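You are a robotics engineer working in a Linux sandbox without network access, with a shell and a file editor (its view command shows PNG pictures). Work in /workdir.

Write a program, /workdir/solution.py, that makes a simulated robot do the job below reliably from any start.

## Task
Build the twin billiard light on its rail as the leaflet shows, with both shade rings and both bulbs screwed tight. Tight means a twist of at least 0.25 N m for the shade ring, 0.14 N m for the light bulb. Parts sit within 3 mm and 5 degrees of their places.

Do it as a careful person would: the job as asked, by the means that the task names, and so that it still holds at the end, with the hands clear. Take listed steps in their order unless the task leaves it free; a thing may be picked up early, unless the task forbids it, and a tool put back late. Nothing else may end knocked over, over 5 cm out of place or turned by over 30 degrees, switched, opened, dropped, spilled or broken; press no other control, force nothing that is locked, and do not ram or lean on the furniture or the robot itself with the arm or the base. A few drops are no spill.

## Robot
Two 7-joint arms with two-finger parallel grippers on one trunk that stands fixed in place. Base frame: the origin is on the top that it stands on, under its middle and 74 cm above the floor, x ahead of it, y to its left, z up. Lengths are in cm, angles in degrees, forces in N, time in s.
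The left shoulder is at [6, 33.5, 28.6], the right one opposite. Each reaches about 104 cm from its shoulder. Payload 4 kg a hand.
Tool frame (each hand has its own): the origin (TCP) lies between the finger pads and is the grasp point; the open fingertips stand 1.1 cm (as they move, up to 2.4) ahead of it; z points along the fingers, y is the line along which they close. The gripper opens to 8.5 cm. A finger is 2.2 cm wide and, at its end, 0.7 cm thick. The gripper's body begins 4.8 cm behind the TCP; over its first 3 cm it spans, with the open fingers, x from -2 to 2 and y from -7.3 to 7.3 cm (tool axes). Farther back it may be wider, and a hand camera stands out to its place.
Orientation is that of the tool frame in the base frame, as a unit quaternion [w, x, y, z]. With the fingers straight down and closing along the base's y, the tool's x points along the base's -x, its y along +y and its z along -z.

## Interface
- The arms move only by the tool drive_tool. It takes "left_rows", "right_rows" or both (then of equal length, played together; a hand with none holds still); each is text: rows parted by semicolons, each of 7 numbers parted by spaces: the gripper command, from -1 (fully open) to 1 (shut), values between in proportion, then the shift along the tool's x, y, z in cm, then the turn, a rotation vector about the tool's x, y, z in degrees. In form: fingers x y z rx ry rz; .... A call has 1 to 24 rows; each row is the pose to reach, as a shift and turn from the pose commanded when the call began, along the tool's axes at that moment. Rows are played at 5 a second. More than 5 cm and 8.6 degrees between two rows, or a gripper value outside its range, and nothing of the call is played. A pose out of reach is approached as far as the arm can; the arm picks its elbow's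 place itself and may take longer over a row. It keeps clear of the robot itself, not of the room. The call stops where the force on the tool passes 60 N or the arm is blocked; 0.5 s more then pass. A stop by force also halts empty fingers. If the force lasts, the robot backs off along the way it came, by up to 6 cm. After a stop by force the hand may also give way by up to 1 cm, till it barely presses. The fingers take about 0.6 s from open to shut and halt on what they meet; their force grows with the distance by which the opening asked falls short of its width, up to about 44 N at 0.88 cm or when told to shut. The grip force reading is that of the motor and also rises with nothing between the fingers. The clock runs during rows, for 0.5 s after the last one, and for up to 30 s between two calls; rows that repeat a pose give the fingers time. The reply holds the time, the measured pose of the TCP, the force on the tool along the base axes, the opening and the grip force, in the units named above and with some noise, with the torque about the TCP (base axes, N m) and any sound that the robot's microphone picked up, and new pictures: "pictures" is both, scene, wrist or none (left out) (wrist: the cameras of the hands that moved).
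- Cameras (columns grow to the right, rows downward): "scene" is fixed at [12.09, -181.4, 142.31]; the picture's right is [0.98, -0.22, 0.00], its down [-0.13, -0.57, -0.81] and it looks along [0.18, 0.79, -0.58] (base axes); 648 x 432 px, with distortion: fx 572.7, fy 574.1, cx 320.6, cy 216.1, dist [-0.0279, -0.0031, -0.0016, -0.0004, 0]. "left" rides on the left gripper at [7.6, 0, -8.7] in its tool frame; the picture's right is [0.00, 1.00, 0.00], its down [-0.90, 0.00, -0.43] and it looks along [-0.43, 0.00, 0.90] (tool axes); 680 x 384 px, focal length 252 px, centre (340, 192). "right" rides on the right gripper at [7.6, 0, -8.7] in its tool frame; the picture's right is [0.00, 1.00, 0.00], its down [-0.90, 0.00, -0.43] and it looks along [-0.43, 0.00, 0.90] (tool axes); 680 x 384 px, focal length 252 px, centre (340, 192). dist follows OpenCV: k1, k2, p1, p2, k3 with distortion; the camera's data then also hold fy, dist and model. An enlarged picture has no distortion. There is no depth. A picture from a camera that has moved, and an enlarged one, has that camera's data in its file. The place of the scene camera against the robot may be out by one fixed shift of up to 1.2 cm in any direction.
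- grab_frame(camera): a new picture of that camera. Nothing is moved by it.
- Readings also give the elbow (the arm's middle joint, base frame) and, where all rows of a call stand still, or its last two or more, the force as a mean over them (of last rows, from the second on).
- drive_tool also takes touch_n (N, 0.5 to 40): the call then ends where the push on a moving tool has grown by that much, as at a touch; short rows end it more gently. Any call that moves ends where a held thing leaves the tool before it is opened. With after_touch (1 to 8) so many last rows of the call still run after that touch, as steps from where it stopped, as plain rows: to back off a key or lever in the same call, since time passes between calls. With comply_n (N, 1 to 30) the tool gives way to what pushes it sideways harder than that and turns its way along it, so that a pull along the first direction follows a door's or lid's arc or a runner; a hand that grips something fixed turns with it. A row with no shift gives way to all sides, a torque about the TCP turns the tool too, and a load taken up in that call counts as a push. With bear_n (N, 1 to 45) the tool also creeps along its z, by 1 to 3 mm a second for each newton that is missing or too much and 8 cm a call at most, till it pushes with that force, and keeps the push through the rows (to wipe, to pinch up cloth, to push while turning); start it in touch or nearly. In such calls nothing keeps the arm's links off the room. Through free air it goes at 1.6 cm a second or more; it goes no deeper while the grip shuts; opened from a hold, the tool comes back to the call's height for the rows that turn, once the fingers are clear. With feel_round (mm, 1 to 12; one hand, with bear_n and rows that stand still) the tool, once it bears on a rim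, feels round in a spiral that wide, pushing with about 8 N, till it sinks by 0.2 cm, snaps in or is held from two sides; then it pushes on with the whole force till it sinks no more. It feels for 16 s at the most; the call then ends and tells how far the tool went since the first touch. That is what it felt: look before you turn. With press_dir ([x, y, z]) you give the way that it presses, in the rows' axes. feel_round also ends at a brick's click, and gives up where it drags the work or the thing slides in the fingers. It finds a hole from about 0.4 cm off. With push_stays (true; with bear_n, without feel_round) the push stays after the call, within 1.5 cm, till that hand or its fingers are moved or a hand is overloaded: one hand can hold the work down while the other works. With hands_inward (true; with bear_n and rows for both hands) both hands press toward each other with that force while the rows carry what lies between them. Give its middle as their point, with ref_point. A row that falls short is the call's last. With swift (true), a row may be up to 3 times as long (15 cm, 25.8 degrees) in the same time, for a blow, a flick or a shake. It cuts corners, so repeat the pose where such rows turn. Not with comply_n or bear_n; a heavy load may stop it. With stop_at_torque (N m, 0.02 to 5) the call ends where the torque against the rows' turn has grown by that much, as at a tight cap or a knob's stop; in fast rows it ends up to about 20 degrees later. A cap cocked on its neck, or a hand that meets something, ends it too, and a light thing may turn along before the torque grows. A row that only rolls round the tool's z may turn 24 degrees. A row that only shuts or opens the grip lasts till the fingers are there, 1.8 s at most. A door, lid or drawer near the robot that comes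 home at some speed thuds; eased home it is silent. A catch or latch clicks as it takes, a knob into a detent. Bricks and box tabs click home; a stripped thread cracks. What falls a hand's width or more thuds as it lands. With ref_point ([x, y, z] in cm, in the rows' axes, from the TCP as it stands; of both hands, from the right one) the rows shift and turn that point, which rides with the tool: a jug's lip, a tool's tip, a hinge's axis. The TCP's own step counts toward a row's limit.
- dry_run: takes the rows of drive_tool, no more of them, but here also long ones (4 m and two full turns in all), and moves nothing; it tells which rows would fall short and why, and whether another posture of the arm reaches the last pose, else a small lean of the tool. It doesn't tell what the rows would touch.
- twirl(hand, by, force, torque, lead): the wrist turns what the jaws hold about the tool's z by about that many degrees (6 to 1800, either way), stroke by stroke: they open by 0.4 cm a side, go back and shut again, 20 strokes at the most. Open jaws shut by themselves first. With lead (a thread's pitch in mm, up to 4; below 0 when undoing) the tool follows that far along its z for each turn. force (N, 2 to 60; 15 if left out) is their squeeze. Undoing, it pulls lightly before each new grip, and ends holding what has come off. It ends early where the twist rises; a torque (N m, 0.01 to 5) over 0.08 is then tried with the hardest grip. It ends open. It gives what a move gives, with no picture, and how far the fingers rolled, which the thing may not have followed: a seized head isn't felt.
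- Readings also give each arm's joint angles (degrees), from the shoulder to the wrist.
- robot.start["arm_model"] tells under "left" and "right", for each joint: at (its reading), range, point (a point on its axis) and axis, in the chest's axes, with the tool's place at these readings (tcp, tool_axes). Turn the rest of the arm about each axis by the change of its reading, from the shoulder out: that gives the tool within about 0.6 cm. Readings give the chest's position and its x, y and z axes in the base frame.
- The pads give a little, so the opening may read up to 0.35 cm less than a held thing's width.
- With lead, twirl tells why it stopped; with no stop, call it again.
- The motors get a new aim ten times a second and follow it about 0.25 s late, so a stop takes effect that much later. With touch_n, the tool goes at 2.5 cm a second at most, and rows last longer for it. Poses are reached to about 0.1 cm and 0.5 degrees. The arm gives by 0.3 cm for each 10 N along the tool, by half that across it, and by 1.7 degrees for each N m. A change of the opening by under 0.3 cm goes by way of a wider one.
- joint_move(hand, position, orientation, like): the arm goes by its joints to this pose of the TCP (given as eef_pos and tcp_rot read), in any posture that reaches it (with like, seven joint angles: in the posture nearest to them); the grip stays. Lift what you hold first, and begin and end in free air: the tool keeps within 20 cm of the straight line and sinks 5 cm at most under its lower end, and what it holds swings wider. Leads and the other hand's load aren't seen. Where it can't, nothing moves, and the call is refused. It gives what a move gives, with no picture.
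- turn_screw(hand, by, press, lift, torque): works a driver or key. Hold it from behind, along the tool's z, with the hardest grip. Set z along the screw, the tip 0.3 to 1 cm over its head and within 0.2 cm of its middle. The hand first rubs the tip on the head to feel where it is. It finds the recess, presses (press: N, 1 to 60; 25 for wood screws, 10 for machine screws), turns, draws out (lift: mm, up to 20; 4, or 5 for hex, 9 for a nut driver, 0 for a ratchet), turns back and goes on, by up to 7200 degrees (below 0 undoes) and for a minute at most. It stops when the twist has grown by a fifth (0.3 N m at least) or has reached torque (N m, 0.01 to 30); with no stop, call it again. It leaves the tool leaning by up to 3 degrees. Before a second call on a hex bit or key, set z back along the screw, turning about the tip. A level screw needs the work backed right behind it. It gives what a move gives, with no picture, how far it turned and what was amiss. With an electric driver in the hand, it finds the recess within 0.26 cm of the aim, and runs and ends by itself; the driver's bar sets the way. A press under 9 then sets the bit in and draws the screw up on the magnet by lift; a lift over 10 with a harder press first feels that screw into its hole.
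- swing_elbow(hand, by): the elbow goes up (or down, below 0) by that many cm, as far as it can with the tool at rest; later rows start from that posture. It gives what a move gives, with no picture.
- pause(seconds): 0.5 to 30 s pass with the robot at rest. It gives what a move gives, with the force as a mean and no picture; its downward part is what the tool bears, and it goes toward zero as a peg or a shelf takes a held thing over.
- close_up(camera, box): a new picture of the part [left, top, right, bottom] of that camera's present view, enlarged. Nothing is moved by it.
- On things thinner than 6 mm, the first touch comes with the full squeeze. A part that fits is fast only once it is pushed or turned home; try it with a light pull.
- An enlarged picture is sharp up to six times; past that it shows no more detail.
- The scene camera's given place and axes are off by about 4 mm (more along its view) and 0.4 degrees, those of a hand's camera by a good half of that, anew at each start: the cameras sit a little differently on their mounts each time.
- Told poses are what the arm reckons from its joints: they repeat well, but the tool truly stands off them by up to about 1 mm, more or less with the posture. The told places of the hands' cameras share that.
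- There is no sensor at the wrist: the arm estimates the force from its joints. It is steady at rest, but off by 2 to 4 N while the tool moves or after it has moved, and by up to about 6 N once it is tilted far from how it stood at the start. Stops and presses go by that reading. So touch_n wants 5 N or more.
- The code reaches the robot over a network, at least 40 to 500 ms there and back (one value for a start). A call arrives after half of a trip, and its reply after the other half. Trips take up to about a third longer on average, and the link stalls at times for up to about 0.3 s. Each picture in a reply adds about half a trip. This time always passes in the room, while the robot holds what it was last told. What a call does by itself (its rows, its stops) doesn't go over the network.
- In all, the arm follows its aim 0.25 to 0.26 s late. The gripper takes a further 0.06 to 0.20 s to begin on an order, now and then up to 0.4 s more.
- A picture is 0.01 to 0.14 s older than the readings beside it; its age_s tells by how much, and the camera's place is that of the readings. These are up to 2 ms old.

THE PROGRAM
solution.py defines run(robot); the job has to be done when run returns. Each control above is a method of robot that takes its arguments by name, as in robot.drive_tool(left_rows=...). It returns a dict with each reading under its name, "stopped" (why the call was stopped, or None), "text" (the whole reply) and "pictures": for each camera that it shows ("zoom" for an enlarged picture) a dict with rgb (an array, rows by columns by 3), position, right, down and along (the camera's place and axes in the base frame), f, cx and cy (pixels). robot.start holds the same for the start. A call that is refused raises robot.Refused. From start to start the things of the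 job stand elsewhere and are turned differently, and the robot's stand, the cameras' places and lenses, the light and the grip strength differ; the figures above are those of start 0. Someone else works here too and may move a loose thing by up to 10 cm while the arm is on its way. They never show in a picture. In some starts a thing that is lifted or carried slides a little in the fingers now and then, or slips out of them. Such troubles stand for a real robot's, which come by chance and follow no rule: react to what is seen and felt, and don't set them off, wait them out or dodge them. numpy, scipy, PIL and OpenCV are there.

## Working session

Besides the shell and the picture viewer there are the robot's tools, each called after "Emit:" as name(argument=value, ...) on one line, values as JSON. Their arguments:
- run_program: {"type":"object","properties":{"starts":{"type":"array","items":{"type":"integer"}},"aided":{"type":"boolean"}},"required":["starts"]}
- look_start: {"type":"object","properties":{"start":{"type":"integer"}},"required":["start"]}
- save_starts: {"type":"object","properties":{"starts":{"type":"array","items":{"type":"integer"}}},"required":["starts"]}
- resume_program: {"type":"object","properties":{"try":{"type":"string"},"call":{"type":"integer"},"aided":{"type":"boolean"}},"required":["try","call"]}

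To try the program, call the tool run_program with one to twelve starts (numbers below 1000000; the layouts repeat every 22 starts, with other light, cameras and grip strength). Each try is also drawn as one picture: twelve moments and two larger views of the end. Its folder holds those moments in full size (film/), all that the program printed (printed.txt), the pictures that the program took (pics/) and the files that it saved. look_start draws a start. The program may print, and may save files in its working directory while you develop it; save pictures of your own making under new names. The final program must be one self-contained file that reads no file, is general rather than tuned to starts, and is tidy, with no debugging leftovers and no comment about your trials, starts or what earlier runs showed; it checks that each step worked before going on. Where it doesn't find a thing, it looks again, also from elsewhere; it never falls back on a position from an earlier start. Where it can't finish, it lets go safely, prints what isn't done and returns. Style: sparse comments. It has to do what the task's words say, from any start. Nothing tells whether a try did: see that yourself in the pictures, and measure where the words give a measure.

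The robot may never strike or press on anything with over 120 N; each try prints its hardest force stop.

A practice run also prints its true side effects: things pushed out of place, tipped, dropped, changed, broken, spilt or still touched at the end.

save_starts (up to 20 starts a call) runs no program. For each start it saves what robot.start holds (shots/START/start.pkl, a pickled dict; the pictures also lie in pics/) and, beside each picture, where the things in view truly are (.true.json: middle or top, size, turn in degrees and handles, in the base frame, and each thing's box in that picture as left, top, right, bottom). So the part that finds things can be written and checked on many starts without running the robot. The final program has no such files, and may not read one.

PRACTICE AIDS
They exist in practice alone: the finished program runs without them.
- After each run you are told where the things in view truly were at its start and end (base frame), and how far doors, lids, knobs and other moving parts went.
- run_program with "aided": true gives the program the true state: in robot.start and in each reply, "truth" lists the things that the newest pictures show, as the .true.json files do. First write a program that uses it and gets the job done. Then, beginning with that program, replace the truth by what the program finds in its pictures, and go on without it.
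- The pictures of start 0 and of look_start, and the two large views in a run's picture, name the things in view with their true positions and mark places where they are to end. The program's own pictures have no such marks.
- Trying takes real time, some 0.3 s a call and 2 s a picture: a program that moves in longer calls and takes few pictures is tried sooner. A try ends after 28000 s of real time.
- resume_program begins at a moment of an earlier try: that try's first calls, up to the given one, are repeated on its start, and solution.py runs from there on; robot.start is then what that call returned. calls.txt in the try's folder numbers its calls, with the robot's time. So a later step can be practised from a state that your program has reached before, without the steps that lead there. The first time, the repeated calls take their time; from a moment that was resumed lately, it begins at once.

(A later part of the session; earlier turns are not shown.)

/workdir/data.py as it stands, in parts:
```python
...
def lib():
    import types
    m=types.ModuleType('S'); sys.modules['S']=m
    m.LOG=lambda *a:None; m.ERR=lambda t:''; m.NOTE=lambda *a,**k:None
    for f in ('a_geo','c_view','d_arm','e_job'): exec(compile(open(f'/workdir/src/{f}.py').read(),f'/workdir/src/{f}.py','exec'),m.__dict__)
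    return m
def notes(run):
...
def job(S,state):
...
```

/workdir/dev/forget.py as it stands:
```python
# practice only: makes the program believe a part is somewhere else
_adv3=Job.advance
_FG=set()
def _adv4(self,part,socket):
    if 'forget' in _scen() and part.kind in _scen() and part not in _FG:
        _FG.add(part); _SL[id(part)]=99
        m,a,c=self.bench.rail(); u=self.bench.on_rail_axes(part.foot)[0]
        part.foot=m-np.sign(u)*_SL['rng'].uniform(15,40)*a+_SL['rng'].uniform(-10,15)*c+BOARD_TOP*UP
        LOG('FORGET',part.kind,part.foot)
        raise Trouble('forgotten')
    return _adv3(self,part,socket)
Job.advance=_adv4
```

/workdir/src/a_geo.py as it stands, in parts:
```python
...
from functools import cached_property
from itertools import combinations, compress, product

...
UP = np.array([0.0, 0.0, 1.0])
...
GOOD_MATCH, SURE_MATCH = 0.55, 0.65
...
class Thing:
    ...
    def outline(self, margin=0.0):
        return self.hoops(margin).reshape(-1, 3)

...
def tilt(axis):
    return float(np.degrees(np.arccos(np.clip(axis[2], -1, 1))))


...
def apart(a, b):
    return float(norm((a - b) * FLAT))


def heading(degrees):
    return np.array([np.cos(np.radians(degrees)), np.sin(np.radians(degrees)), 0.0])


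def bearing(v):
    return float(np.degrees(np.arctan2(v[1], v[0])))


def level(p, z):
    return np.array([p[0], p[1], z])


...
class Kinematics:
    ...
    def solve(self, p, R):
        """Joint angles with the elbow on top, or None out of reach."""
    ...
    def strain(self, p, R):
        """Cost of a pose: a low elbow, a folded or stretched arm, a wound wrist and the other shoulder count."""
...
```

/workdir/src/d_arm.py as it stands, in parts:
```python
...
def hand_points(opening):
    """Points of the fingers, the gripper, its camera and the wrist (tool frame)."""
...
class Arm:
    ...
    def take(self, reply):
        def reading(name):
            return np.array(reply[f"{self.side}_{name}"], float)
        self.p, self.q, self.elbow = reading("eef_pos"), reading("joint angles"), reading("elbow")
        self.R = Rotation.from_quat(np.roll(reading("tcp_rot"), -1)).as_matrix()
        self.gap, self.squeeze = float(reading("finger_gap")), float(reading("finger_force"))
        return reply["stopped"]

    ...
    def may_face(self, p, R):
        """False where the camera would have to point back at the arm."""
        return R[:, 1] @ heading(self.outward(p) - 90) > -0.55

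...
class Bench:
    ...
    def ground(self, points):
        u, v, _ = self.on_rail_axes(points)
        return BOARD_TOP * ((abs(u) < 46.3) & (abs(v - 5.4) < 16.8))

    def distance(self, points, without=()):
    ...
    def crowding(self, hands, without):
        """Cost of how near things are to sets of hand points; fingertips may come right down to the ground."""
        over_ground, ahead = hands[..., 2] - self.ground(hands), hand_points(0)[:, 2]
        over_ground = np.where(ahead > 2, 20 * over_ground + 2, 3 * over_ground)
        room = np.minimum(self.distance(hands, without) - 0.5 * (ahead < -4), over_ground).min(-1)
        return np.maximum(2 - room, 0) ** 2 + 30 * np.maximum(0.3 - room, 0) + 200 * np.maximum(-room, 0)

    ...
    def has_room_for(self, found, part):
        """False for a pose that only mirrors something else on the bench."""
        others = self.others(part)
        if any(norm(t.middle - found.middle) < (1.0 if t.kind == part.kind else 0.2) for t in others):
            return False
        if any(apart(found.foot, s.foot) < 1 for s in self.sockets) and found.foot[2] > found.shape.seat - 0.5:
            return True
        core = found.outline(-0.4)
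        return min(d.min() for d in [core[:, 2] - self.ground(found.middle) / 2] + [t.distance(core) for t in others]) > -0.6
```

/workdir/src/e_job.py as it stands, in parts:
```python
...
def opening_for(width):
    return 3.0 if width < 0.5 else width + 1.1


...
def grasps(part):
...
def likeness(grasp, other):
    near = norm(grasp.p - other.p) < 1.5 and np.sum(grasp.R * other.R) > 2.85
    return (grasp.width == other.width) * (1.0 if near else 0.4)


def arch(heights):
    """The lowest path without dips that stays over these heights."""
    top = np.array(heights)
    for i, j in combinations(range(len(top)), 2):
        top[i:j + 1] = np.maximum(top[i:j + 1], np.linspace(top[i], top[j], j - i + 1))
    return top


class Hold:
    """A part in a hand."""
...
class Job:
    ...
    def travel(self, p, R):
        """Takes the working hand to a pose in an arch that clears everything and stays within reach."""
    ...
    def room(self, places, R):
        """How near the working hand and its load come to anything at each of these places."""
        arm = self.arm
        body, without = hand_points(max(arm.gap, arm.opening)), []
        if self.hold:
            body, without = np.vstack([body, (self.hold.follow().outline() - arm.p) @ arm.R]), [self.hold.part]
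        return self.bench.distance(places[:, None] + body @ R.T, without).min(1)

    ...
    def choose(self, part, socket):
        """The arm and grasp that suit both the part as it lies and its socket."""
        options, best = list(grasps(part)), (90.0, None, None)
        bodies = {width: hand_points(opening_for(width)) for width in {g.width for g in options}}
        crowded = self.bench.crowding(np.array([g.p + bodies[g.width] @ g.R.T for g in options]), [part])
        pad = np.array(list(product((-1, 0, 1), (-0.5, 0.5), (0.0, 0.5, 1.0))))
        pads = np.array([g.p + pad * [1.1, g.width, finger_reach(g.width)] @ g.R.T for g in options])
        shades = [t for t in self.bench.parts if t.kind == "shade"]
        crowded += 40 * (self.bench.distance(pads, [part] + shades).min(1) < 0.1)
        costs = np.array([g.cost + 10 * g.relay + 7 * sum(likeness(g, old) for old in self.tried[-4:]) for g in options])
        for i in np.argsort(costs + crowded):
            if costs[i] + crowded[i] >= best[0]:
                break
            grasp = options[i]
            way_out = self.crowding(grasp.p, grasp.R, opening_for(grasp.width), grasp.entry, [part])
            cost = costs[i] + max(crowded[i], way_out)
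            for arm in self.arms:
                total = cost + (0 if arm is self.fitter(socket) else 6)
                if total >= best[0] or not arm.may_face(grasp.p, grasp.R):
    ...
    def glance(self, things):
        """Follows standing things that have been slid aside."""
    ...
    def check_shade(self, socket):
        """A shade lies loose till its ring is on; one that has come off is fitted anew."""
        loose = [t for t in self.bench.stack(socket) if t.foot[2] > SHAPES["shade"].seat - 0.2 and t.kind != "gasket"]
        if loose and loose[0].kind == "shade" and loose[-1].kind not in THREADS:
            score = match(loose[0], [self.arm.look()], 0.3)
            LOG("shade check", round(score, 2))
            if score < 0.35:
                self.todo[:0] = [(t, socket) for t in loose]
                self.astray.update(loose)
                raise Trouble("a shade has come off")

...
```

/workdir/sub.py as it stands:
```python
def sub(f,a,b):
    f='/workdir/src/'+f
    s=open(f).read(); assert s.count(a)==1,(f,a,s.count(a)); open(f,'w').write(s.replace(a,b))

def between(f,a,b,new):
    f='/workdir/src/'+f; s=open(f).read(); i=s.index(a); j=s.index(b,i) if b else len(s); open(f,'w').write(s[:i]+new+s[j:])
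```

```bash
cd /workdir && grep -n "'shade'" runs/035_start48/log.txt | tail -12 | cut -c1-330; echo; grep -n "'shade'" runs/035_start46/log.txt | tail -12 | cut -c1-330
```

```text
365:  354 t685 drive l [51.49 14.22 15.58] q [26 48 10 66 -8 88 -1] F [-3  3  3] g 5.31 22.1   ('gasket', (37.9, -4.7, 8.8), 0) ('shade', (47.6, 15.9, 9.2), 31) ('ring', (51.0, 14.3, 13.7), 179) IN [0.2  0.05 1.93]
369:  357 t688 drive l [56.05 13.   14.88] q [24 54 10 52 -9 94 -1] F [-2  3  1] g 5.31 21.7   ('shade', (50.0, 15.2, 15.9), 36) ('ring', (55.6, 13.1, 13.1), 180) IN [0.17 0.01 1.83]
371:  359 t690 drive l [55.93 13.01 14.8 ] q [24 54 10 53 -9 93 -1] F [0 2 3] g 5.31 21.7   ('shade', (49.9, 15.2, 15.9), 37) ('ring', (55.5, 13.1, 13.0), 180) IN [0.2  0.02 1.84]
372:  360 t691 drive l [55.86 12.98 14.73] q [24 55 10 52 -9 94 -1] F [-1  3  3] g 5.31 22.1   ('shade', (49.9, 15.1, 15.9), 38) ('ring', (55.4, 13.1, 12.9), 180) IN [0.2  0.01 1.88]
375:  362 t694 drive l [56.15 12.89 13.94] q [24 56 10 52 -9 94 -1] F [0 4 5] g 5.31 21.9   ('shade', (51.1, 14.5, 16.8), 52) ('ring', (55.7, 13.0, 12.1), 180) IN [0.21 0.01 1.89]
377:  364 t696 drive l [56.04 12.93 13.92] q [24 55 10 53 -9 93 -1] F [ 3  2 10] g 5.31 21.7   ('shade', (51.2, 14.4, 16.9), 53) ('ring', (55.6, 13.0, 12.1), 180) IN [0.21 0.04 1.86]
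379:  366 t699 drive l [56.01 12.96 13.89] q [24 56 10 52 -9 94 -1] F [ 4  1 12] g 5.31 21.5   ('shade', (51.2, 14.5, 16.9), 53) ('ring', (55.6, 13.0, 12.0), 179) IN [0.29 0.06 1.91]
380:  367 t700 drive l [56.01 13.01 13.77] q [24 56 10 52 -9 93 -1] F [ 0  2 15] g 5.31 22.2   ('shade', (51.3, 14.6, 16.9), 54) ('ring', (55.6, 13.1, 12.0), 177) IN [0.23 0.01 1.8 ]
382:  369 t703 drive l [55.98 13.02 13.79] q [24 55 10 53 -9 93 -1] F [2 4 3] g 5.38 21.8  STOP stopped in row 5 (left hand): the force on the tool changed by as much as was asked; the commanded pose now lies on the row's line, as far along as the tool got ('shade', (51.2, 14.7, 16.8), 52) ('ring', (55.6, 13.1, 12.1), 176) IN [0
384:  370 t704 drive l [55.82 13.07 14.78] q [24 55 10 52 -9 94 -2] F [-1  1  1] g 5.38 21.7   ('shade', (49.6, 15.4, 15.8), 37) ('ring', (55.4, 13.1, 13.1), 176) ('bulb', (61.5, -5.0, 6.0), 0) IN [0.2  0.09 1.72]
385:  371 t705 drive l [51.52 14.15 15.76] q [25 48  9 65 -8 88 -1] F [-2  2  0] g 5.38 21.6   ('shade', (46.4, 15.9, 7.3), 22) ('ring', (51.1, 14.2, 14.0), 176) IN [0.23 0.05 1.79]
388:  374 t708 drive l [56.19 12.98 14.82] q [24 55  9 52 -9 94 -2] F [-1  3  1] g 5.38 21.7   ('shade', (44.0, 17.8, 4.7), 17) ('ring', (55.8, 13.0, 13.1), 177) ('eaflet', (29.0, 28.4, 13.3), 0) IN [0.24 0.08 1.75]

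430:  429 t1125 drive r [ 42.03 -12.55  17.06] q [ 20  34  22 103 -46  75  56] F [-2  2  0] g 0.29 26.0   ('shade', (37.9, -4.6, 15.3), 0) IN [ 0.34 -6.    6.87]
431:  430 t1126 drive r [ 41.96 -12.61  17.18] q [ 20  34  22 103 -46  74  56] F [-1  3 -1] g 0.29 26.5   ('shade', (37.8, -4.6, 15.4), 0) IN [ 0.34 -6.09  6.89]
433:  432 t1129 drive r [ 41.95 -12.59  15.97] q [ 19  35  22 104 -47  73  58] F [-1  2 -1] g 0.29 26.1   ('shade', (37.8, -4.6, 14.2), 0) IN [ 0.33 -6.05  6.89]
434:  433 t1130 drive r [ 42.09 -12.5   16.  ] q [ 19  35  22 103 -47  73  57] F [ 0  3 -1] g 0.29 26.3   ('shade', (38.0, -4.5, 14.2), 0) IN [ 0.39 -6.02  6.9 ]
435:  434 t1132 drive r [ 41.97 -12.49  15.96] q [ 19  35  22 104 -47  73  58] F [-1  4 -2] g 0.29 26.5   ('shade', (37.9, -4.5, 14.2), 0) IN [ 0.38 -6.01  6.87]
437:  436 t1134 drive r [ 42.02 -12.62  15.87] q [ 19  35  22 103 -47  74  58] F [ 0  3 -1] g 0.29 26.4   ('shade', (37.9, -4.6, 14.2), 0) IN [ 0.36 -6.06  6.87]
438:  437 t1136 drive r [ 42.   -12.5   15.87] q [ 19  35  21 104 -47  73  58] F [-1  3 -1] g 0.29 26.7   ('shade', (37.9, -4.5, 14.1), 0) IN [ 0.37 -6.    6.91]
439:  438 t1139 drive r [ 42.   -12.48  13.76] q [ 20  38  22 105 -49  71  60] F [-1  2  0] g 0.29 25.9   ('shade', (37.8, -4.5, 12.0), 0) IN [ 0.28 -6.05  6.91]
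636:  633 t1606 drive l [70.05 16.55 13.1 ] q [  7  69  16  26 -37  98 -60] F [-1 -3  2] g 6.91 0.2   ('collar', (55.5, 13.1, 6.6), 180) ('shade', (56.8, 13.4, 12.9), 24)
637:  634 close ('shade', (56.8, 13.3, 12.9), 24)
639:  635 t1610 drive l [70.11 16.7   6.73] q [  7  72  16  30 -37  92 -58] F [ 0 -2  2] g 6.91 0.0   ('shade', (64.8, 4.9, 5.3), 6) ('washer', (69.6, 15.6, 1.9), 180)
652:  648 t1632 drive l [52.89  9.05 15.59] q [ 22  41  16  83 -38  70 -51] F [ 0 -3  2] g 5.76 30.5   ('shade', (65.4, 5.1, 4.7), 0) ('washer', (53.2, 9.3, 13.5), 177) IN [1.24 0.04 1.73]
```

```bash
cd /workdir && sed -n 345,366p runs/035_start48/log.txt | sed 's/  */ /g' | cut -c1-260; echo; sed -n 622,642p runs/035_start46/log.txt | sed 's/  */ /g'| cut -c1-260
```

```text
 335 t637 drive l [60.22 23.25 21.88] q [ 15 45 22 58 -22 91 -29] F [1 2 1] g 0.8 0.1 
 336 t639 drive l [69.4 22.13 22.06] q [ 7 56 24 38 -38 96 -69] F [1 1 0] g 0.8 0.1 
 338 t645 drive l [57.31 19.16 22.02] q [24 47 7 55 8 94 39] F [0 2 0] g 0.8 0.0 
 339 t648 drive l [66.91 12.61 22.03] q [28 55 0 38 20 92 76] F [0 1 2] g 0.8 0.1 
closer ring [68.12 17.3 2.42] [ 0. -0. 1.] 0.88 ERR [ 0.02 -0. 0.02] tilt 0/180
FIT 340 ring 1
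choose ring left 15.4 [68.39 17.76 4.26] yaw 60 z [-0.17 -0.3 -0.94] 5.4 False [ 5. 67. 0. 45. -19. 78. -60.]
 341 t662 drive l [60.54 18.75 19.86] q [ 15 53 19 48 -26 98 -31] F [1 2 1] g 6.56 0.0 
 342 t665 drive l [68.93 18.7 13.06] q [ 10 63 21 38 -35 92 -56] F [1 3 1] g 6.56 0.0 
confirm ring [-0.02 -0.06 -0.04] 0.9 1.0 ERR [ 0. -0.06 -0.04] tilt 0/180
 344 t669 drive l [68.85 18.58 6.99] q [ 11 67 22 42 -37 86 -53] F [2 3 2] g 6.56 0.1 
confirm ring [-0.04 -0.04 -0.01] 0.91 1.0 ERR [-0.04 -0.11 -0.04] tilt 0/180
 346 t671 drive l [68.31 17.65 4.19] q [ 12 68 22 46 -38 81 -52] F [1 3 2] g 6.56 0.0 
confirm ring [0.01 0.01 0.03] 0.89 1.0 ERR [-0.03 -0.09 -0.02] tilt 0/180
 348 t673 drive l [68.33 17.65 4.35] q [ 12 67 22 46 -38 82 -52] F [0 2 1] g 6.56 0.0 
 349 t674 drive l [68.32 17.65 4.22] q [ 12 68 22 46 -38 81 -52] F [-1 2 1] g 6.56 0.2 
 350 t676 drive l [68.34 17.64 4.25] q [ 12 68 21 45 -38 82 -52] F [0 2 2] g 5.31 22.0 
 351 t677 drive l [68.35 17.71 7.22] q [ 12 66 22 44 -37 85 -53] F [1 2 1] g 5.31 22.0 ('ring', (68.1, 17.3, 5.4), 180) IN [ 0.18 -0.01 1.87]
held ring [0.09 0.05 0.08] 0.84 0.4 slid [0.08 0.03 0.06] 0.83 0.5 0.004 ERR [0.06 0.02 0.04] tilt 0/180
 353 t680 drive l [70.39 17.72 7.2 ] q [ 10 70 21 34 -37 89 -57] F [0 2 1] g 5.31 21.7 ('ring', (70.2, 17.3, 5.4), 180) IN [0.19 0.05 1.85]
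 354 t685 drive l [51.49 14.22 15.58] q [26 48 10 66 -8 88 -1] F [-3 3 3] g 5.31 22.1 ('gasket', (37.9, -4.7, 8.8), 0) ('shade', (47.6, 15.9, 9.2), 31) ('ring', (51.0, 14.3, 13.7), 179) IN [0.2 0.05 1.93]
 355 close ('gasket', (55.6, 13.0, 8.8), 0)

 619 t1553 drive l [60.46 15.38 22.67] q [ 12 40 -11 64 7 76 8] F [ 1 -3 1] g 0.0 25.1 
 620 t1558 drive l [64.25 24.24 22.71] q [ -8 53 -3 48 -29 94 -64] F [ 2 -3 2] g 0.79 0.0 
search washer [61.18 14.92 0. ] [([69.3, 15.5, 1.7], 2, 0.82), ([69.3, 15.8, 2.1], 3, 0.82), ([69.3, 15.7, 2.1], 1, 0.81)] TRUE [69.5 15.6 1.9] tilt 180
 622 t1567 drive l [61.77 23.07 21.43] q [ -2 42 -25 66 17 76 43] F [ 1 -1 2] g 0.79 0.0 
 623 t1570 drive l [70.8 20.62 21.05] q [ -2 60 -35 32 20 93 90] F [ 1 -2 1] g 0.79 0.1 
 624 t1572 swing l [70.8 20.65 21.08] q [ 2 58 -17 32 4 92 95] F [ 1 -3 3] g 0.79 0.0 
 626 t1578 drive l [60.95 21.65 21.15] q [ 13 46 14 56 -17 90 -33] F [ 0 -1 1] g 0.79 0.1 
 627 t1581 drive l [70.73 20.28 21.2 ] q [ 6 59 16 31 -32 97 -74] F [ 0 -2 -1] g 0.79 0.1 
 629 t1588 drive l [57.88 17.78 21.2 ] q [22 48 -1 54 12 94 36] F [-1 0 2] g 0.79 0.0 
 630 t1590 drive l [67.98 10.76 21.2 ] q [27 59 -6 31 25 95 77] F [-2 -1 0] g 0.79 0.1 
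closer washer [69.34 15.52 1.81] [ 0.01 -0. 1. ] 0.92 ERR [-0.16 -0.08 -0.09] tilt 1/180
FIT 631 washer 1
choose washer left 25.8 [69.37 15.57 4.01] yaw 60 z [-0.21 -0.37 -0.91] 5.8 False [ 5. 72. 0. 35. -23. 85. -60.]
 632 t1603 drive l [51.93 18.31 24.81] q [ 16 40 16 65 -23 97 -31] F [ 0 -3 1] g 6.91 0.0 
 633 t1606 drive l [70.05 16.55 13.1 ] q [ 7 69 16 26 -37 98 -60] F [-1 -3 2] g 6.91 0.2 ('collar', (55.5, 13.1, 6.6), 180) ('shade', (56.8, 13.4, 12.9), 24)
 634 close ('shade', (56.8, 13.3, 12.9), 24)
confirm washer [0.07 0.06 0.01] 0.92 1.0 ERR [-0.09 -0.02 -0.04] tilt 0/180
 635 t1610 drive l [70.11 16.7 6.73] q [ 7 72 16 30 -37 92 -58] F [ 0 -2 2] g 6.91 0.0 ('shade', (64.8, 4.9, 5.3), 6) ('washer', (69.6, 15.6, 1.9), 180)
confirm washer [-0.1 -0.28 -0.33] 0.87 1.0 ERR [-0.29 -0.3 -0.36] tilt 0/180
 637 t1613 drive l [69.32 15.28 3.79] q [ 10 73 18 35 -39 88 -56] F [1 0 2] g 6.91 0.1 
confirm washer [-0.01 -0.06 0.01] 0.8 1.0 ERR [-0.31 -0.36 -0.35] tilt 0/180
```

```bash
cd /workdir && ls runs/035_start48 | head; grep -E '^\s*35[34]\b' runs/035_start48/calls.txt | cut -c1-2500; grep -E '^\s*63[23]\b' runs/035_start46/calls.txt | cut -c1-2500
```

```text
calls.txt
film
film.png
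log.txt
notes.pkl
pics
printed.txt
solution.py
states.pkl
353 680.2 s drive_tool
354 685.4 s drive_tool
632 1603.2 s drive_tool
633 1605.5 s drive_tool
```

```bash
cd /workdir && cat data.py; cat dev/v7.py | head -60
```

```text
import pickle,glob,json,sys,os,numpy as np
from PIL import Image
NAMES = {'ribbed lamp collar': 'collar', 'shade gasket': 'gasket', 'lamp shade': 'shade', 'brass washer': 'washer', 'shade ring': 'ring', 'light bulb': 'bulb'}
np.set_printoptions(precision=2,suppress=True,linewidth=200)
def lib():
    import types
    m=types.ModuleType('S'); sys.modules['S']=m
    m.LOG=lambda *a:None; m.ERR=lambda t:''; m.NOTE=lambda *a,**k:None
    for f in ('a_geo','c_view','d_arm','e_job'): exec(compile(open(f'/workdir/src/{f}.py').read(),f'/workdir/src/{f}.py','exec'),m.__dict__)
    return m
def notes(run):
    d=glob.glob(f'/workdir/runs/{run}')[0]
    N=pickle.load(open(d+'/notes.pkl','rb'))
    J=[(f,json.load(open(f))) for f in sorted(glob.glob(d+'/pics/*.json'),key=lambda f:int(os.path.basename(f).split('_')[0]))]
    i=0
    for n in N:
        if not n['pic']: continue
        for k in range(i,len(J)):
            j=J[k][1]
            if j['f']==n['pic']['f'] and j['cx']==n['pic']['cx'] and j['cy']==n['pic']['cy'] and np.allclose(j['position'],n['pic']['position']):
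                n['file']=J[k][0][:-5]+'.png'; i=k; break
    return N
def pic(n): return dict(n['pic'],rgb=np.array(Image.open(n['file']).convert('RGB')))
def true(truth,kind):
    out=[]
    for t in truth:
        if NAMES.get(t['name'])==kind: out.append((np.array(t['centre'],float),t.get('tilt',0)))
    if kind=='socket': out=[(np.array([37.85,-4.61,7.7]),0),(np.array([55.53,13.06,7.7]),0)]
    return out

def job(S,state):
    st=pickle.load(open('/workdir/shots/0/start.pkl','rb'))
    class R:
        start=st
        def grab_frame(s,camera): return st
    j=S.Job(R())
    T=[S.Thing(k,np.array(f),np.array(a)) for k,f,a in state['things']]
    j.bench=b=S.Bench(T[:2],T[2:14]); b.holders=T[14:]; b.front=np.array(state['front'])
    j.todo=[(T[i],T[k]) for i,k in state['todo']]; j.arm=j.arms[state['arm']]
    return j
def view(S,n):
    v=S.View(pic(n),n['mount']); S.hide_hand(v,n['p'],n['R'],n['gap']); return v
def draw(S,v,things):
    import cv2
    im=v.picture['rgb'].copy(); im[v.range==0]//=2
    for t,c in zip(things,((0,255,0),(255,0,255),(0,200,255),(255,255,0))):
        P,_,sh,_=S.contours(t.kind,t.foot[None],t.axis[None],v.eye,40)
        for u in v.project(P[sh]): cv2.circle(im,tuple(int(x) for x in u.round()),1 if v.f>400 else 0,c,-1)
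    return im
import sys,time; sys.path.insert(0,'/workdir')
from data import *
S=lib(); S.LOG=lambda *a: print(*a[1:4],*a[5:10],end=' ')
N=notes('023_start6'); st=[n['state'] for n in N if n['n']==411][0]
def test(kind,k,r,az,z,axis):
    j=job(S,st); b=j.bench
    for t in b.parts:
        i=[x for x in b.parts if x.kind==t.kind].index(t)
        if S.ORDER.index(t.kind)<S.ORDER.index(kind): t.move_to(S.Thing(t.kind,S.level(b.sockets[i].foot,t.shape.seat)))
        elif t.kind in('shade','gasket','washer') and t.kind!=kind or kind in ('collar','washer') and t.kind==kind: t.foot=t.foot+[0,-200,0]
    part=[x for x in b.parts if x.kind==kind][k]
    part.axis=S.turn(S.UP,az)@S.unit(axis); part.foot=np.zeros(3); part.foot=S.level(b.sockets[k].foot+r*S.heading(az),z)-part.middle
    t=time.time(); print(k,az,end=' ')
    try:
        arm,g=j.choose(part,b.sockets[k]); print('gcost',round(g.cost,1),'room',b.distance(g.p+S.hand_points(S.opening_for(g.width))@g.R.T,[part]).min().round(2),end=' ')
    except S.Trouble as e: print(e,end=' ')
    print(f'{time.time()-t:.0f}s',flush=True)
s,c=np.sin(np.radians(28)),np.cos(np.radians(28))
for k,az in ((0,0),(0,130),(1,240),(1,20)):
    if 'w' in sys.argv[1]: test('washer',k,4.65,az,10.65,(-s,0,c))
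    if 'b' in sys.argv[1]: test('bulb',k,4.5,az,11.8,(0.35,1,0))
    if 'u' in sys.argv[1]: test('washer',k,8,az-20,1.85,(0,0,1))
    if 'r' in sys.argv[1]: test('ring',k,4.4,az,11.0,(-s,0,c))
```

```bash
cd /workdir; cat > dev/v14.py <<'E'
import sys; sys.path.insert(0,'/workdir')
from data import *
S=lib()
def sim(run,n0,p0,q0,n1,hold=None):
    N=notes(run)
    a=[n for n in N if n['n']<=n0][-1]; b=[n for n in N if n['n']>=n1][0]
    j=job(S,b['state']); arm=j.arms[1]; j.arm=arm
    arm.p=np.array(p0) if p0 else a['p']; arm.R=a['R']; arm.q=np.array(q0,float); arm.gap=a['gap']; arm.opening=b['gap']
    if hold:
        part=j.todo[0][0]; part.foot=arm.p+arm.R@[0.2,0,2.5]; j.hold=S.Hold(arm,part,None)
    def mv(*poses,**k):
        for p,R in poses:
            print(p, round(S.bearing(R[:,0])), 'room',j.room(p[None],R).round(2), arm.kin.solve(p,R), round(arm.kin.strain(p,R),1))
    arm.move=mv; arm.raise_elbow=lambda:None; arm.touch=lambda *a,**k:print('touch',a[0])
    print('from',arm.p,'to',b['p'])
    j.travel(b['p'],b['R'])
sim('035_start48',352,[70.39,17.72,7.2],[10,70,21,34,-37,89,-57],355,True)
sim('035_start46',631,None,[27,59,-6,31,25,95,77],634)
E
python dev/v14.py
```

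```text
from [70.39 17.72  7.2 ] to [51.49 14.22 15.58]
[70.39 17.72  7.2 ] 60 room [1.73] [  4.89  69.51   0.    33.49 -18.12  86.16 -62.42] 5.7
[65.65 17.81 18.84] 54 room [1.31] [  5.59  56.51   0.    40.67 -17.29  93.25 -59.41] 0.4
[61.24 17.95 19.99] 49 room [2.5] [  6.38  49.69   0.    52.79 -16.33  89.61 -53.15] 0.4
[57.31 18.12 19.99] 43 room [3.31] [  7.25  44.92   0.    62.42 -15.33  86.24 -47.25] 0.3
[54.02 18.29 19.99] 37 room [2.71] [  8.21  41.43   0.    69.3  -14.24  84.14 -41.94] 0.3
[51.46 18.42 19.99] 31 room [2.64] [  9.27  39.02   0.    73.96 -13.05  83.02 -37.11] 0.2
[49.67 18.46 20.  ] 25 room [2.64] [ 10.42  37.62   0.    76.63 -11.8   82.71 -32.63] 0.2
[48.63 18.37 20.  ] 20 room [2.64] [ 11.66  37.14   0.    77.57 -10.47  83.1  -28.44] 0.2
[48.27 18.12 20.  ] 14 room [2.64] [ 12.99  37.46   0.    76.97  -9.1   84.09 -24.46] 0.2
[48.47 17.68 20.  ] 8 room [2.64] [ 14.42  38.45   0.    75.09  -7.71  85.58 -20.62] 0.1
[49.08 17.05 19.9 ] 2 room [2.54] [ 15.93  40.02   0.    72.31  -6.31  87.3  -16.84] 0.1
[49.91 16.23 19.79] -3 room [2.45] [ 17.52  41.9    0.    68.88  -4.91  89.26 -13.1 ] 0.1
[50.77 15.27 17.94] -9 room [1.41] [19.2  44.77  0.   66.81 -3.52 88.78 -9.21] 0.1
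[51.49 14.22 15.58] -15 room [0.77] [20.94 47.78  0.   65.34 -2.13 87.47 -5.39] 0.0
[51.49 14.22 15.58] -15 room [0.77] [20.94 47.78  0.   65.34 -2.13 87.47 -5.39] 0.0
from [67.98 10.76 21.2 ] to [70.05 16.55 13.1 ]
[67.98 10.76 21.2 ] -106 room [4.16] [28.66 58.92  0.   31.13 19.56 94.43 78.19] 0.8
[65.43 12.41 22.23] -100 room [5.14] [28.28 54.25  0.   39.2  19.14 93.12 71.83] 0.5
[62.69 14.11 23.26] -94 room [6.17] [27.8  49.8   0.   46.55 18.56 92.2  65.77] 0.4
[59.8  15.82 24.29] -88 room [7.19] [27.24 45.49  0.   53.33 17.82 91.6  59.96] 0.4
[56.8  17.5  25.32] -82 room [8.22] [26.61 41.3   0.   59.58 16.93 91.29 54.38] 0.4
[53.75 19.09 26.34] -77 room [9.25] [25.91 37.26  0.   65.27 15.89 91.27 49.02] 0.3
[50.71 20.57 27.37] -71 room [9.87] [25.14 33.39  0.   70.36 14.72 91.55 43.87] 0.3
[47.76 21.89 28.4 ] -65 room [7.75] [24.31 29.72  0.   74.8  13.42 92.14 38.91] 0.3
[44.95 23.02 29.43] -59 room [5.87] [23.42 26.33  0.   78.53 12.04 93.03 34.07] 0.2
[42.36 23.94 30.46] -53 room [4.32] [22.49 23.26  0.   81.52 10.56 94.22 29.36] 0.2
[40.06 24.61 31.49] -47 room [3.12] [21.52 20.57  0.   83.73  8.99 95.67 24.71] 0.2
[38.11 25.05 32.52] -41 room [2.33] [20.52 18.33  0.   85.13  7.35 97.34 20.08] 0.1
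[36.58 25.23 33.23] -35 room [2.21] [19.49 16.71  0.   86.16  5.63 98.64 15.38] 0.1
[35.5  25.19 33.44] -29 room [2.42] [18.45 15.79  0.   87.12  3.84 99.18 10.59] 0.1
[34.93 24.92 33.65] -23 room [2.63] [17.39 15.45  0.   87.26  1.99 99.8   5.81] 0.0
[34.89 24.47 33.61] -17 room [2.59] [ 16.33  15.79   0.    86.94   0.1  100.04   1.01] 0.0
[35.38 23.85 33.57] -11 room [2.55] [ 15.26  16.73   0.    85.79  -1.83 100.37  -3.81] 0.0
[36.42 23.11 33.28] -6 room [2.26] [ 14.2   18.33   0.    84.14  -3.77 100.36  -8.63] 0.1
[37.99 22.28 32.49] 0 room [2.34] [ 13.15  20.64   0.    82.33  -5.71  99.65 -13.4 ] 0.1
[40.04 21.41 30.93] 6 room [2.65] [ 12.11  23.72   0.    80.66  -7.62  97.87 -18.  ] 0.1
[42.54 20.54 29.36] 12 room [4.19] [ 11.08  27.28   0.    78.01  -9.51  96.44 -22.58] 0.2
[45.44 19.7  27.79] 18 room [6.01] [ 10.07  31.25   0.    74.37 -11.38  95.4  -27.21] 0.2
[48.65 18.92 26.22] 24 room [7.97] [  9.08  35.58   0.    69.78 -13.21  94.81 -31.93] 0.2
[52.1  18.23 24.66] 30 room [7.55] [  8.12  40.21   0.    64.26 -14.99  94.66 -36.83] 0.2
[55.72 17.65 23.09] 36 room [5.97] [  7.2   45.12   0.    57.77 -16.73  94.97 -41.94] 0.3
[59.41 17.19 21.52] 42 room [4.39] [  6.31  50.31   0.    50.34 -18.39  95.75 -47.35] 0.3
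[63.08 16.86 19.96] 48 room [2.81] [  5.47  55.82   0.    41.82 -19.99  97.05 -53.12] 0.4
[66.65 16.65 18.39] 54 room [1.24] [  4.69  61.85   0.    31.82 -21.52  99.06 -59.39] 1.1
[70.05 16.55 13.1 ] 59 room [1.01] [  3.97  69.3    0.    25.01 -22.68  96.59 -64.02] 7.1
[70.05 16.55 13.1 ] 59 room [1.01] [  3.97  69.3    0.    25.01 -22.68  96.59 -64.02] 7.1
```

```bash
cd /workdir && for r in runs/03[0-9]_start*; do echo -n "$(basename $r): "; grep -h 'shade check' $r/log.txt | awk '{printf "%s ", $3}'; echo; done | awk 'NF>1'
```

```text
030_start100: 0.92 0.91 0.87 0.91 
030_start101: 0.9 0.91 0.89 0.9 
030_start102: 0.9 0.89 0.86 0.9 
030_start103: 0.85 0.93 0.89 0.86 
030_start104: 0.91 0.89 0.86 0.91 
030_start105: 0.89 0.91 0.88 0.89 
030_start106: 0.89 0.93 0.9 0.89 
030_start107: 0.91 0.88 0.86 0.91 
030_start108: 0.88 0.86 0.83 
030_start109: 0.89 0.9 0.88 0.9 
030_start110: 0.9 0.9 0.85 0.9 
030_start111: 0.87 0.86 0.85 
031_start22: 0.89 0.93 0.9 0.91 
031_start23: 0.92 0.92 0.88 0.92 
031_start24: 0.91 0.91 0.85 0.9 
031_start25: 0.92 0.89 0.9 0.91 
031_start26: 0.91 0.91 0.87 0.91 
031_start28: 0.89 0.88 0.87 0.89 
031_start29: 0.88 0.88 0.86 0.89 
031_start30: 0.89 0.91 0.89 0.89 
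031_start31: 0.88 0.92 0.89 0.88 
031_start33: 0.91 0.87 0.85 0.91 
035_start40: 0.91 0.92 0.89 0.9 
035_start41: 0.88 0.86 0.83 0.9 
035_start42: 0.89 0.91 0.86 0.92 
035_start43: 0.9 0.91 0.85 0.91 
035_start44: 0.95 
035_start45: 0.89 0.91 
035_start46: 0.91 0.46 
035_start48: 0.46 0.49 0.92 
035_start50: 0.88 0.96 
035_start51: 0.9 0.88 
035_start52: 0.93 0.9 
```

```bash
cd /workdir && W=190 ./ev 035_start44 '^(survey|socket|confirm|held|calibrated)' | tail -32; grep -B6 -A6 'no hand' runs/035_start51/log.txt | grep -v '^  ' | cut -c1-200
```

```text
search washer [67.5 13.34 0. ] [([67.5, 13.4, 1.9], 0, 0.81), ([67.5, 13.4, 1.9], 9, 0.78), ([67.6, 13.4, 2.0], 12, 0.75)] ERR [-0. -0.06 -0.05] tilt 0/0
closer washer [67.52 13.36 1.86] [-0.02 -0. 1. ] 0.91 ERR [0.02 -0.04 -0.04] tilt 1/0
FIT 470 washer 1
TROUBLE the washer lies where no hand can take it
search washer [67.52 13.36 0. ] [([67.5, 13.3, 1.8], 0, 0.8), ([67.5, 13.4, 1.8], 15, 0.72), ([67.5, 13.3, 2.2], 14, 0.72)] ERR [0.02 -0.04 -0.05] tilt 0/0
closer washer [67.5 13.37 1.88] [0.01 0.01 1. ] 0.92 ERR [0. -0.03 -0.02] tilt 1/0
FIT 489 washer 1
TROUBLE the washer lies where no hand can take it
search washer [67.5 13.37 0. ] [([67.5, 13.3, 1.8], 0, 0.81), ([67.5, 13.4, 1.8], 10, 0.78), ([67.5, 13.3, 2.0], 10, 0.77)] ERR [0. -0.03 -0.05] tilt 0/0
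closer washer [67.51 13.37 1.85] [-0. 0. 1.] 0.92 ERR [0.01 -0.03 -0.05] tilt 0/0
FIT 508 washer 1
TROUBLE the washer lies where no hand can take it
search washer [67.51 13.37 0. ] [([67.5, 13.3, 1.8], 1, 0.8), ([67.5, 13.3, 1.9], 14, 0.75), ([67.5, 13.3, 2.0], 12, 0.74)] ERR [0.01 -0.03 -0.05] tilt 0/0
closer washer [67.5 13.36 1.86] [0.02 -0. 1. ] 0.92 ERR [-0. -0.04 -0.04] tilt 1/0
FIT 528 washer 1
TROUBLE the washer lies where no hand can take it
search washer [67.5 13.36 0. ] [([67.5, 13.3, 1.8], 0, 0.82), ([67.5, 13.4, 2.0], 9, 0.77), ([67.5, 13.4, 1.9], 13, 0.76)] ERR [-0. -0.04 -0.05] tilt 0/0
closer washer [67.5 13.33 1.88] [0. -0. 1.] 0.92 ERR [0. -0.07 -0.02] tilt 0/0
FIT 547 washer 1
TROUBLE the washer lies where no hand can take it
search washer [67.5 13.33 0. ] [([67.5, 13.3, 1.8], 0, 0.8), ([67.5, 13.4, 1.8], 7, 0.79), ([67.5, 13.4, 2.0], 13, 0.75)] ERR [0. -0.07 -0.05] tilt 0/0
closer washer [67.51 13.37 1.84] [-0.02 0.01 1. ] 0.91 ERR [0.01 -0.03 -0.06] tilt 1/0
FIT 566 washer 1
TROUBLE the washer lies where no hand can take it
search washer [67.51 13.37 0. ] [([67.5, 13.4, 1.9], 1, 0.81), ([67.5, 13.4, 1.9], 11, 0.76), ([67.5, 13.3, 1.9], 14, 0.76)] ERR [0.01 -0.03 -0.05] tilt 0/0
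closer washer [67.5 13.34 1.85] [-0.01 0.01 1. ] 0.92 ERR [0. -0.06 -0.05] tilt 1/0
FIT 585 washer 1
TROUBLE the washer lies where no hand can take it
search washer [67.5 13.34 0. ] [([67.5, 13.3, 1.8], 1, 0.8), ([67.6, 13.3, 2.0], 13, 0.74), ([67.5, 13.3, 2.1], 14, 0.72)] ERR [0. -0.06 -0.05] tilt 0/0
closer washer [67.52 13.35 1.86] [0.01 0.01 1. ] 0.91 ERR [0.02 -0.05 -0.04] tilt 1/0
FIT 605 washer 1
TROUBLE the washer lies where no hand can take it
closer gasket [37.97 -4.54  2.45] [ 0.25 -0.35  0.9 ] 0.7 TRUE [37.8 -4.7  8.8] tilt 0
FIT 623 gasket 1
TROUBLE the gasket lies where no hand can take it
```

```bash
cd /workdir; cat > dev/v15.py <<'E'
import sys; sys.path.insert(0,'/workdir')
from data import *
S=lib(); UP=S.UP
st=pickle.load(open('/workdir/runs/035_start44/states.pkl','rb'))[470]
j=job(S,st); part,socket=j.todo[0]; print(part)
print([(t.kind,t.foot.round(1)) for t in j.bench.parts+j.bench.holders if S.apart(t.foot,part.foot)<16])
options=list(S.grasps(part))
bodies = {width: S.hand_points(S.opening_for(width)) for width in {g.width for g in options}}
crowded = j.bench.crowding(np.array([g.p + bodies[g.width] @ g.R.T for g in options]), [part])
n=0
for i in np.argsort(crowded):
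    g=options[i]
    s=[max(a.kin.strain(g.p+k*(g.entry+7*UP),g.R) for k in (0,1)) if a.may_face(g.p,g.R) else -1 for a in j.arms]
    if not any(0<=x<60 for x in s): continue
    w=j.crowding(g.p,g.R,S.opening_for(g.width),g.entry,[part])
    print(round(crowded[i],1),'way',round(w,1),'yaw',round(S.bearing(g.R[:,1])+90),'z',g.R[:,2],g.width,'entry',g.entry,np.round(s,1),round(g.cost,1))
    n+=1
    if n>30: break
E
python dev/v15.py
```

```text
Thing(kind='washer', foot=array([67.52, 13.36,  1.7 ]), axis=array([0., 0., 1.]))
[('collar', array([55.6, 13. ,  4.7])), ('gasket', array([55.5, 13. ,  8.6])), ('shade', array([55.6, 13.1,  9. ])), ('washer', array([67.5, 13.4,  1.7])), ('holder', array([74.5,  8.4,  1.7])), ('holder', array([80.8, 14.7,  1.7]))]
2.1 way 102.4 yaw 105 z [-0.21  0.79 -0.57] 5.8 entry [ 2.07 -7.73  3.  ] [31.3 -1. ] 15.1
2.1 way 216.7 yaw 105 z [-0.21  0.79 -0.57] 5.8 entry [ 0.64 -2.37  1.72] [31.3 -1. ] 13.1
2.8 way 212.2 yaw 105 z [-0.2   0.74 -0.64] 5.8 entry [ 0.59 -2.22  1.93] [26.8 -1. ] 12.2
2.8 way 108.1 yaw 105 z [-0.2   0.74 -0.64] 5.8 entry [ 2.07 -7.73  3.  ] [26.8 -1. ] 14.2
11.9 way 205.2 yaw 105 z [-0.22  0.84 -0.5 ] 5.8 entry [ 0.67 -2.51  1.5 ] [38. -1.] 14.0
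11.9 way 95.0 yaw 105 z [-0.22  0.84 -0.5 ] 5.8 entry [ 2.07 -7.73  3.  ] [38. -1.] 16.0
36.2 way 186.4 yaw 240 z [-0.32 -0.56 -0.77] 5.8 entry [0.96 1.67 2.3 ] [-1.  28.5] 10.3
36.2 way 186.4 yaw 60 z [-0.32 -0.56 -0.77] 5.8 entry [0.96 1.67 2.3 ] [ inf 28.2] 10.3
65.6 way 197.0 yaw 240 z [-0.29 -0.5  -0.82] 5.8 entry [0.86 1.49 2.46] [-1.  14.1] 9.4
65.6 way 197.0 yaw 60 z [-0.29 -0.5  -0.82] 5.8 entry [0.86 1.49 2.46] [inf 13.] 9.4
83.5 way 267.7 yaw 75 z [ 0.13  0.48 -0.87] 5.8 entry [-0.39 -1.45  2.6 ] [2.4 4.9] 8.5
83.5 way 315.6 yaw 75 z [ 0.13  0.48 -0.87] 5.8 entry [-2.07 -7.73  3.  ] [2.4 4.9] 10.5
114.0 way 114.0 yaw 105 z [-0.18  0.68 -0.71] 5.8 entry [ 2.07 -7.73  3.  ] [23.9 -1. ] 13.2
114.0 way 206.4 yaw 105 z [-0.18  0.68 -0.71] 5.8 entry [ 0.55 -2.05  2.12] [23.9 -1. ] 11.2
114.0 way 206.4 yaw -75 z [-0.18  0.68 -0.71] 5.8 entry [ 0.55 -2.05  2.12] [23.9  inf] 11.2
114.0 way 114.0 yaw -75 z [-0.18  0.68 -0.71] 5.8 entry [ 2.07 -7.73  3.  ] [23.9  inf] 13.2
123.1 way 325.2 yaw -75 z [ 0.13 -0.48 -0.87] 5.8 entry [-2.07  7.73  3.  ] [inf 0.7] 10.5
123.1 way 241.0 yaw -75 z [ 0.13 -0.48 -0.87] 5.8 entry [-0.39  1.45  2.6 ] [inf 0.7] 8.5
127.6 way 328.9 yaw 240 z [ 0.21  0.37 -0.91] 5.8 entry [-4.   -6.93  3.  ] [-1.   0.8] 9.6
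127.6 way 306.7 yaw 240 z [ 0.21  0.37 -0.91] 5.8 entry [-0.63 -1.1   2.72] [-1.   0.8] 7.6
130.2 way 224.1 yaw -75 z [ 0.11 -0.41 -0.91] 5.8 entry [-0.33  1.22  2.72] [inf 0.6] 7.6
130.2 way 224.1 yaw 105 z [ 0.11 -0.41 -0.91] 5.8 entry [-0.33  1.22  2.72] [inf 0.6] 7.6
135.5 way 216.4 yaw 90 z [ 0.    0.64 -0.77] 5.8 entry [-0.   -1.93  2.3 ] [ 6. inf] 10.3
135.5 way 317.9 yaw 90 z [ 0.    0.64 -0.77] 5.8 entry [-0. -8.  3.] [ 6. inf] 12.3
138.0 way 173.1 yaw 90 z [ 0.    0.87 -0.5 ] 5.8 entry [-0. -8.  3.] [12.5  inf] 16.0
138.0 way 202.2 yaw 90 z [ 0.    0.87 -0.5 ] 5.8 entry [-0.  -2.6  1.5] [12.5  inf] 14.0
138.5 way 222.6 yaw 270 z [-0.   -0.64 -0.77] 5.8 entry [0.   1.93 2.3 ] [-1.   2.3] 10.3
138.5 way 297.1 yaw 270 z [-0.   -0.64 -0.77] 5.8 entry [0. 8. 3.] [-1.   2.3] 12.3
138.5 way 222.6 yaw 90 z [-0.   -0.64 -0.77] 5.8 entry [0.   1.93 2.3 ] [inf 1.3] 10.3
138.5 way 297.1 yaw 90 z [-0.   -0.64 -0.77] 5.8 entry [0. 8. 3.] [inf 1.3] 12.3
144.0 way 241.0 yaw 105 z [ 0.13 -0.48 -0.87] 5.8 entry [-0.39  1.45  2.6 ] [inf 0.6] 8.5
```

```bash
cd /workdir && python - <<'E'
from sub import *
sub('e_job.py','''    """The lowest path without dips that stays over these heights."""
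    top = np.array(heights)
''','''    """The lowest path without dips that stays over these heights, also on the way from one to the next."""
    top = np.array([max(heights[max(i - 1, 0):i + 2]) for i in range(len(heights))])
''')
sub('e_job.py','''            if score < 0.35:
                self.todo''','''            if score < SURE_MATCH:
                self.todo''')
E
python dev/v14.py | cut -c1-50 | awk 'NR<5 || NR>40'
cat > dev/v16.py <<'E'
import sys,time; sys.path.insert(0,'/workdir')
from data import *
S=lib(); UP=S.UP
out=[]
S.LOG=lambda *a: out.append(a)
st=pickle.load(open('/workdir/runs/035_start44/states.pkl','rb'))[470]
k=int(sys.argv[1]); kind=sys.argv[2]
for az in ((-90,-60,-30,0,15) if k else (-120,-90,-60,-30,0)):
    row=[]
    for r in (8,10,12,14):
        j=job(S,st); part=[t for t in j.bench.parts if t.kind==kind][k]; socket=j.bench.sockets[k]
        for t in j.bench.parts:
            if t.kind=='washer' and t is not part: t.foot=t.foot+[200,-200,0]
        part.foot=S.level(socket.foot+r*S.heading(az),1.7); part.axis=UP.copy()
        if j.bench.distance(part.outline(),[part]).min()<0: row.append('     -      '); continue
        try: j.choose(part,socket); row.append(f"{out[-1][2][0]}{out[-1][3]:5.1f} s{S.tilt(-out[-1][8]):3.0f} ")
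        except S.Trouble: row.append('   NONE     ')
    print(k,az,*row,flush=True)
E
(timeout 550 python dev/v16.py 0 washer > /tmp/a0 &  timeout 550 python dev/v16.py 1 washer > /tmp/a1; wait); cat /tmp/a0 /tmp/a1
```

```text
from [70.39 17.72  7.2 ] to [51.49 14.22 15.58]
[70.39 17.72 18.84] 60 room [2.19] [  4.9   67.06 
[65.65 17.81 19.99] 54 room [2.45] [  5.59  56.24 
[61.24 17.95 19.99] 49 room [2.5] [  6.38  49.69  
[52.1  18.23 26.22] 30 room [9.11] [  8.12  39.66 
[55.72 17.65 24.66] 36 room [7.54] [  7.2   44.61 
[59.41 17.19 23.09] 42 room [5.96] [  6.31  49.85 
[63.08 16.86 21.52] 48 room [4.38] [  5.47  55.46 
[66.65 16.65 19.96] 54 room [2.8] [  4.69  61.68  
[70.05 16.55 18.39] 59 room [2.17] [  3.97  69.56 
[70.05 16.55 13.1 ] 59 room [1.01] [  3.97  69.3  
0 -120      -            -            -       r 11.9 s 25 
0 -90      -       r 31.1 s 45  r 12.9 s 30  r  9.2 s 25 
0 -60 r 37.6 s 45  r 20.9 s 35  r 12.1 s 30  r  9.3 s 25 
0 -30 r 45.8 s 55  r 20.3 s 35  r 16.3 s 25     NONE     
0 0      -          NONE      r 74.5 s 30  r 61.0 s 25 
1 -90      -          NONE      r 81.8 s 30  r 66.8 s 25 
1 -60    NONE      r 35.0 s 35  r 28.5 s 25     NONE     
1 -30    NONE         NONE         NONE      r 30.3 s 30 
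1 0      -          NONE         NONE      l 45.5 s 40 
1 15      -            -            -       l 42.9 s 30 
```

```bash
cd /workdir; cat build.py; python build.py final; wc solution.py; python -m pyflakes solution.py 2>&1 | head; awk 'length>120{print FILENAME": "FNR": "length}' solution.py; grep -n 'LOG\|NOTE\|ERR(' solution.py
```

```text
import sys,pickle,glob
# build.py [cheat] [final] [run:n[:count]] [extra.py]
a=sys.argv[1:]
files=['a_geo','c_view','d_arm','e_job']+([] if 'final' in a else ['spy'])+(['cheat'] if 'cheat' in a else [])
s=''.join(open(f'/workdir/src/{f}.py').read() for f in files)
for x in a:
    if ':' in x:
        r,n,*c=x.split(':'); d=glob.glob(f'/workdir/runs/{r}*')[0]; st=pickle.load(open(d+'/states.pkl','rb')).get(int(n)) or [m['state'] for m in pickle.load(open(d+'/notes.pkl','rb')) if m['n']<=int(n)][-1]
        st['n']=int(n); st['count']=int(c[0]) if c else 99
        s+=f"\nSTATE={st!r}\nJob.prepare=_resume\n".replace('np.float64','float')
    if x.endswith('.py'): s+='\n'+open(x).read()
if 'final' in a:
    s=''.join(l for l in s.splitlines(True) if not l.strip().startswith(('LOG(','NOTE(')))
open('/workdir/solution.py','w').write(s); compile(s,'solution.py','exec')
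 1420  8818 71475 solution.py
python3.13: No module named pyflakes
solution.py: 736: 125
solution.py: 935: 121
solution.py: 1154: 121
```

```bash
cd /workdir && sed -n '736p;935p;1154p' solution.py && python - <<'E'
from sub import *
sub('d_arm.py','''        return min(d.min() for d in [core[:, 2] - self.ground(found.middle) / 2] + [t.distance(core) for t in others]) > -0.6''',
'''        return np.min([core[:, 2] - self.ground(found.middle) / 2] + [t.distance(core) for t in others]) > -0.6''')
sub('e_job.py','''        costs = np.array([g.cost + 10 * g.relay + 7 * sum(likeness(g, old) for old in self.tried[-4:]) for g in options])''',
'''        costs = np.array([g.cost + 10 * g.relay + 7 * sum(likeness(g, old) for old in self.tried[-4:])
                          for g in options])''')
E
python build.py final; python - <<'E'
import ast,symtable
src=open('/workdir/solution.py').read(); t=ast.parse(src)
names=[n.id for n in ast.walk(t) if isinstance(n,ast.Name) and isinstance(n.ctx,ast.Load)]+[n.attr for n in ast.walk(t) if isinstance(n,ast.Attribute) and isinstance(n.ctx,ast.Load)]
for n in ast.walk(t):
    if isinstance(n,(ast.FunctionDef,ast.ClassDef)) and n.name not in names: print('unused def',n.name)
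    if isinstance(n,ast.alias) and (n.asname or n.name) not in names: print('unused import',n.name)
    if isinstance(n,ast.Attribute) and isinstance(n.ctx,ast.Store) and n.attr not in names: print('unused attr',n.attr)
    if isinstance(n,ast.FunctionDef):
        st={x.id for x in ast.walk(n) if isinstance(x,ast.Name) and isinstance(x.ctx,ast.Store)}|{a.arg for a in n.args.args}
        ld={x.id for x in ast.walk(n) if isinstance(x,ast.Name) and isinstance(x.ctx,ast.Load)}
        if st-ld-{'_','self'}: print(n.name,st-ld-{'_','self'})
for n in t.body:
    if isinstance(n,ast.Assign):
        for x in ast.walk(n.targets[0]):
            if isinstance(x,ast.Name) and x.id not in names: print('unused const',x.id)
E
```

```text
        return min(d.min() for d in [core[:, 2] - self.ground(found.middle) / 2] + [t.distance(core) for t in others]) > -0.6
        costs = np.array([g.cost + 10 * g.relay + 7 * sum(likeness(g, old) for old in self.tried[-4:]) for g in options])
            self.glance([t for t, _ in self.todo if t is not part and t.kind == "shade" and apart(t.foot, planned) < 25])
unused def run
unused import compress
unused def __init__
unused def __init__
unused def __init__
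unused def __init__
unused def __init__
unused def __init__
unused attr squeeze
```

```bash
cd /workdir && grep -n squeeze src/*.py dev/slip.py dev/forget.py; python - <<'E'
from sub import *
sub('a_geo.py','combinations, compress, product','combinations, product')
sub('d_arm.py','''        self.gap, self.squeeze = float(reading("finger_gap")), float(reading("finger_force"))''','''        self.gap = float(reading("finger_gap"))''')
sub('e_job.py','''            self.glance([t for t, _ in self.todo if t is not part and t.kind == "shade" and apart(t.foot, planned) < 25])''',
'''            loose_shades = [t for t, _ in self.todo if t is not part and t.kind == "shade"]
            self.glance([t for t in loose_shades if apart(t.foot, planned) < 25])''')
E
python build.py final; awk 'length>120' solution.py; rm -rf dev/src_036; cp -r src dev/src_036; cp solution.py dev/final_036.py; python -c "print([(s,s%22) for s in range(200,213)])"
```

```text
src/d_arm.py:46:        self.gap, self.squeeze = float(reading("finger_gap")), float(reading("finger_force"))
[(200, 2), (201, 3), (202, 4), (203, 5), (204, 6), (205, 7), (206, 8), (207, 9), (208, 10), (209, 11), (210, 12), (211, 13), (212, 14)]
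```

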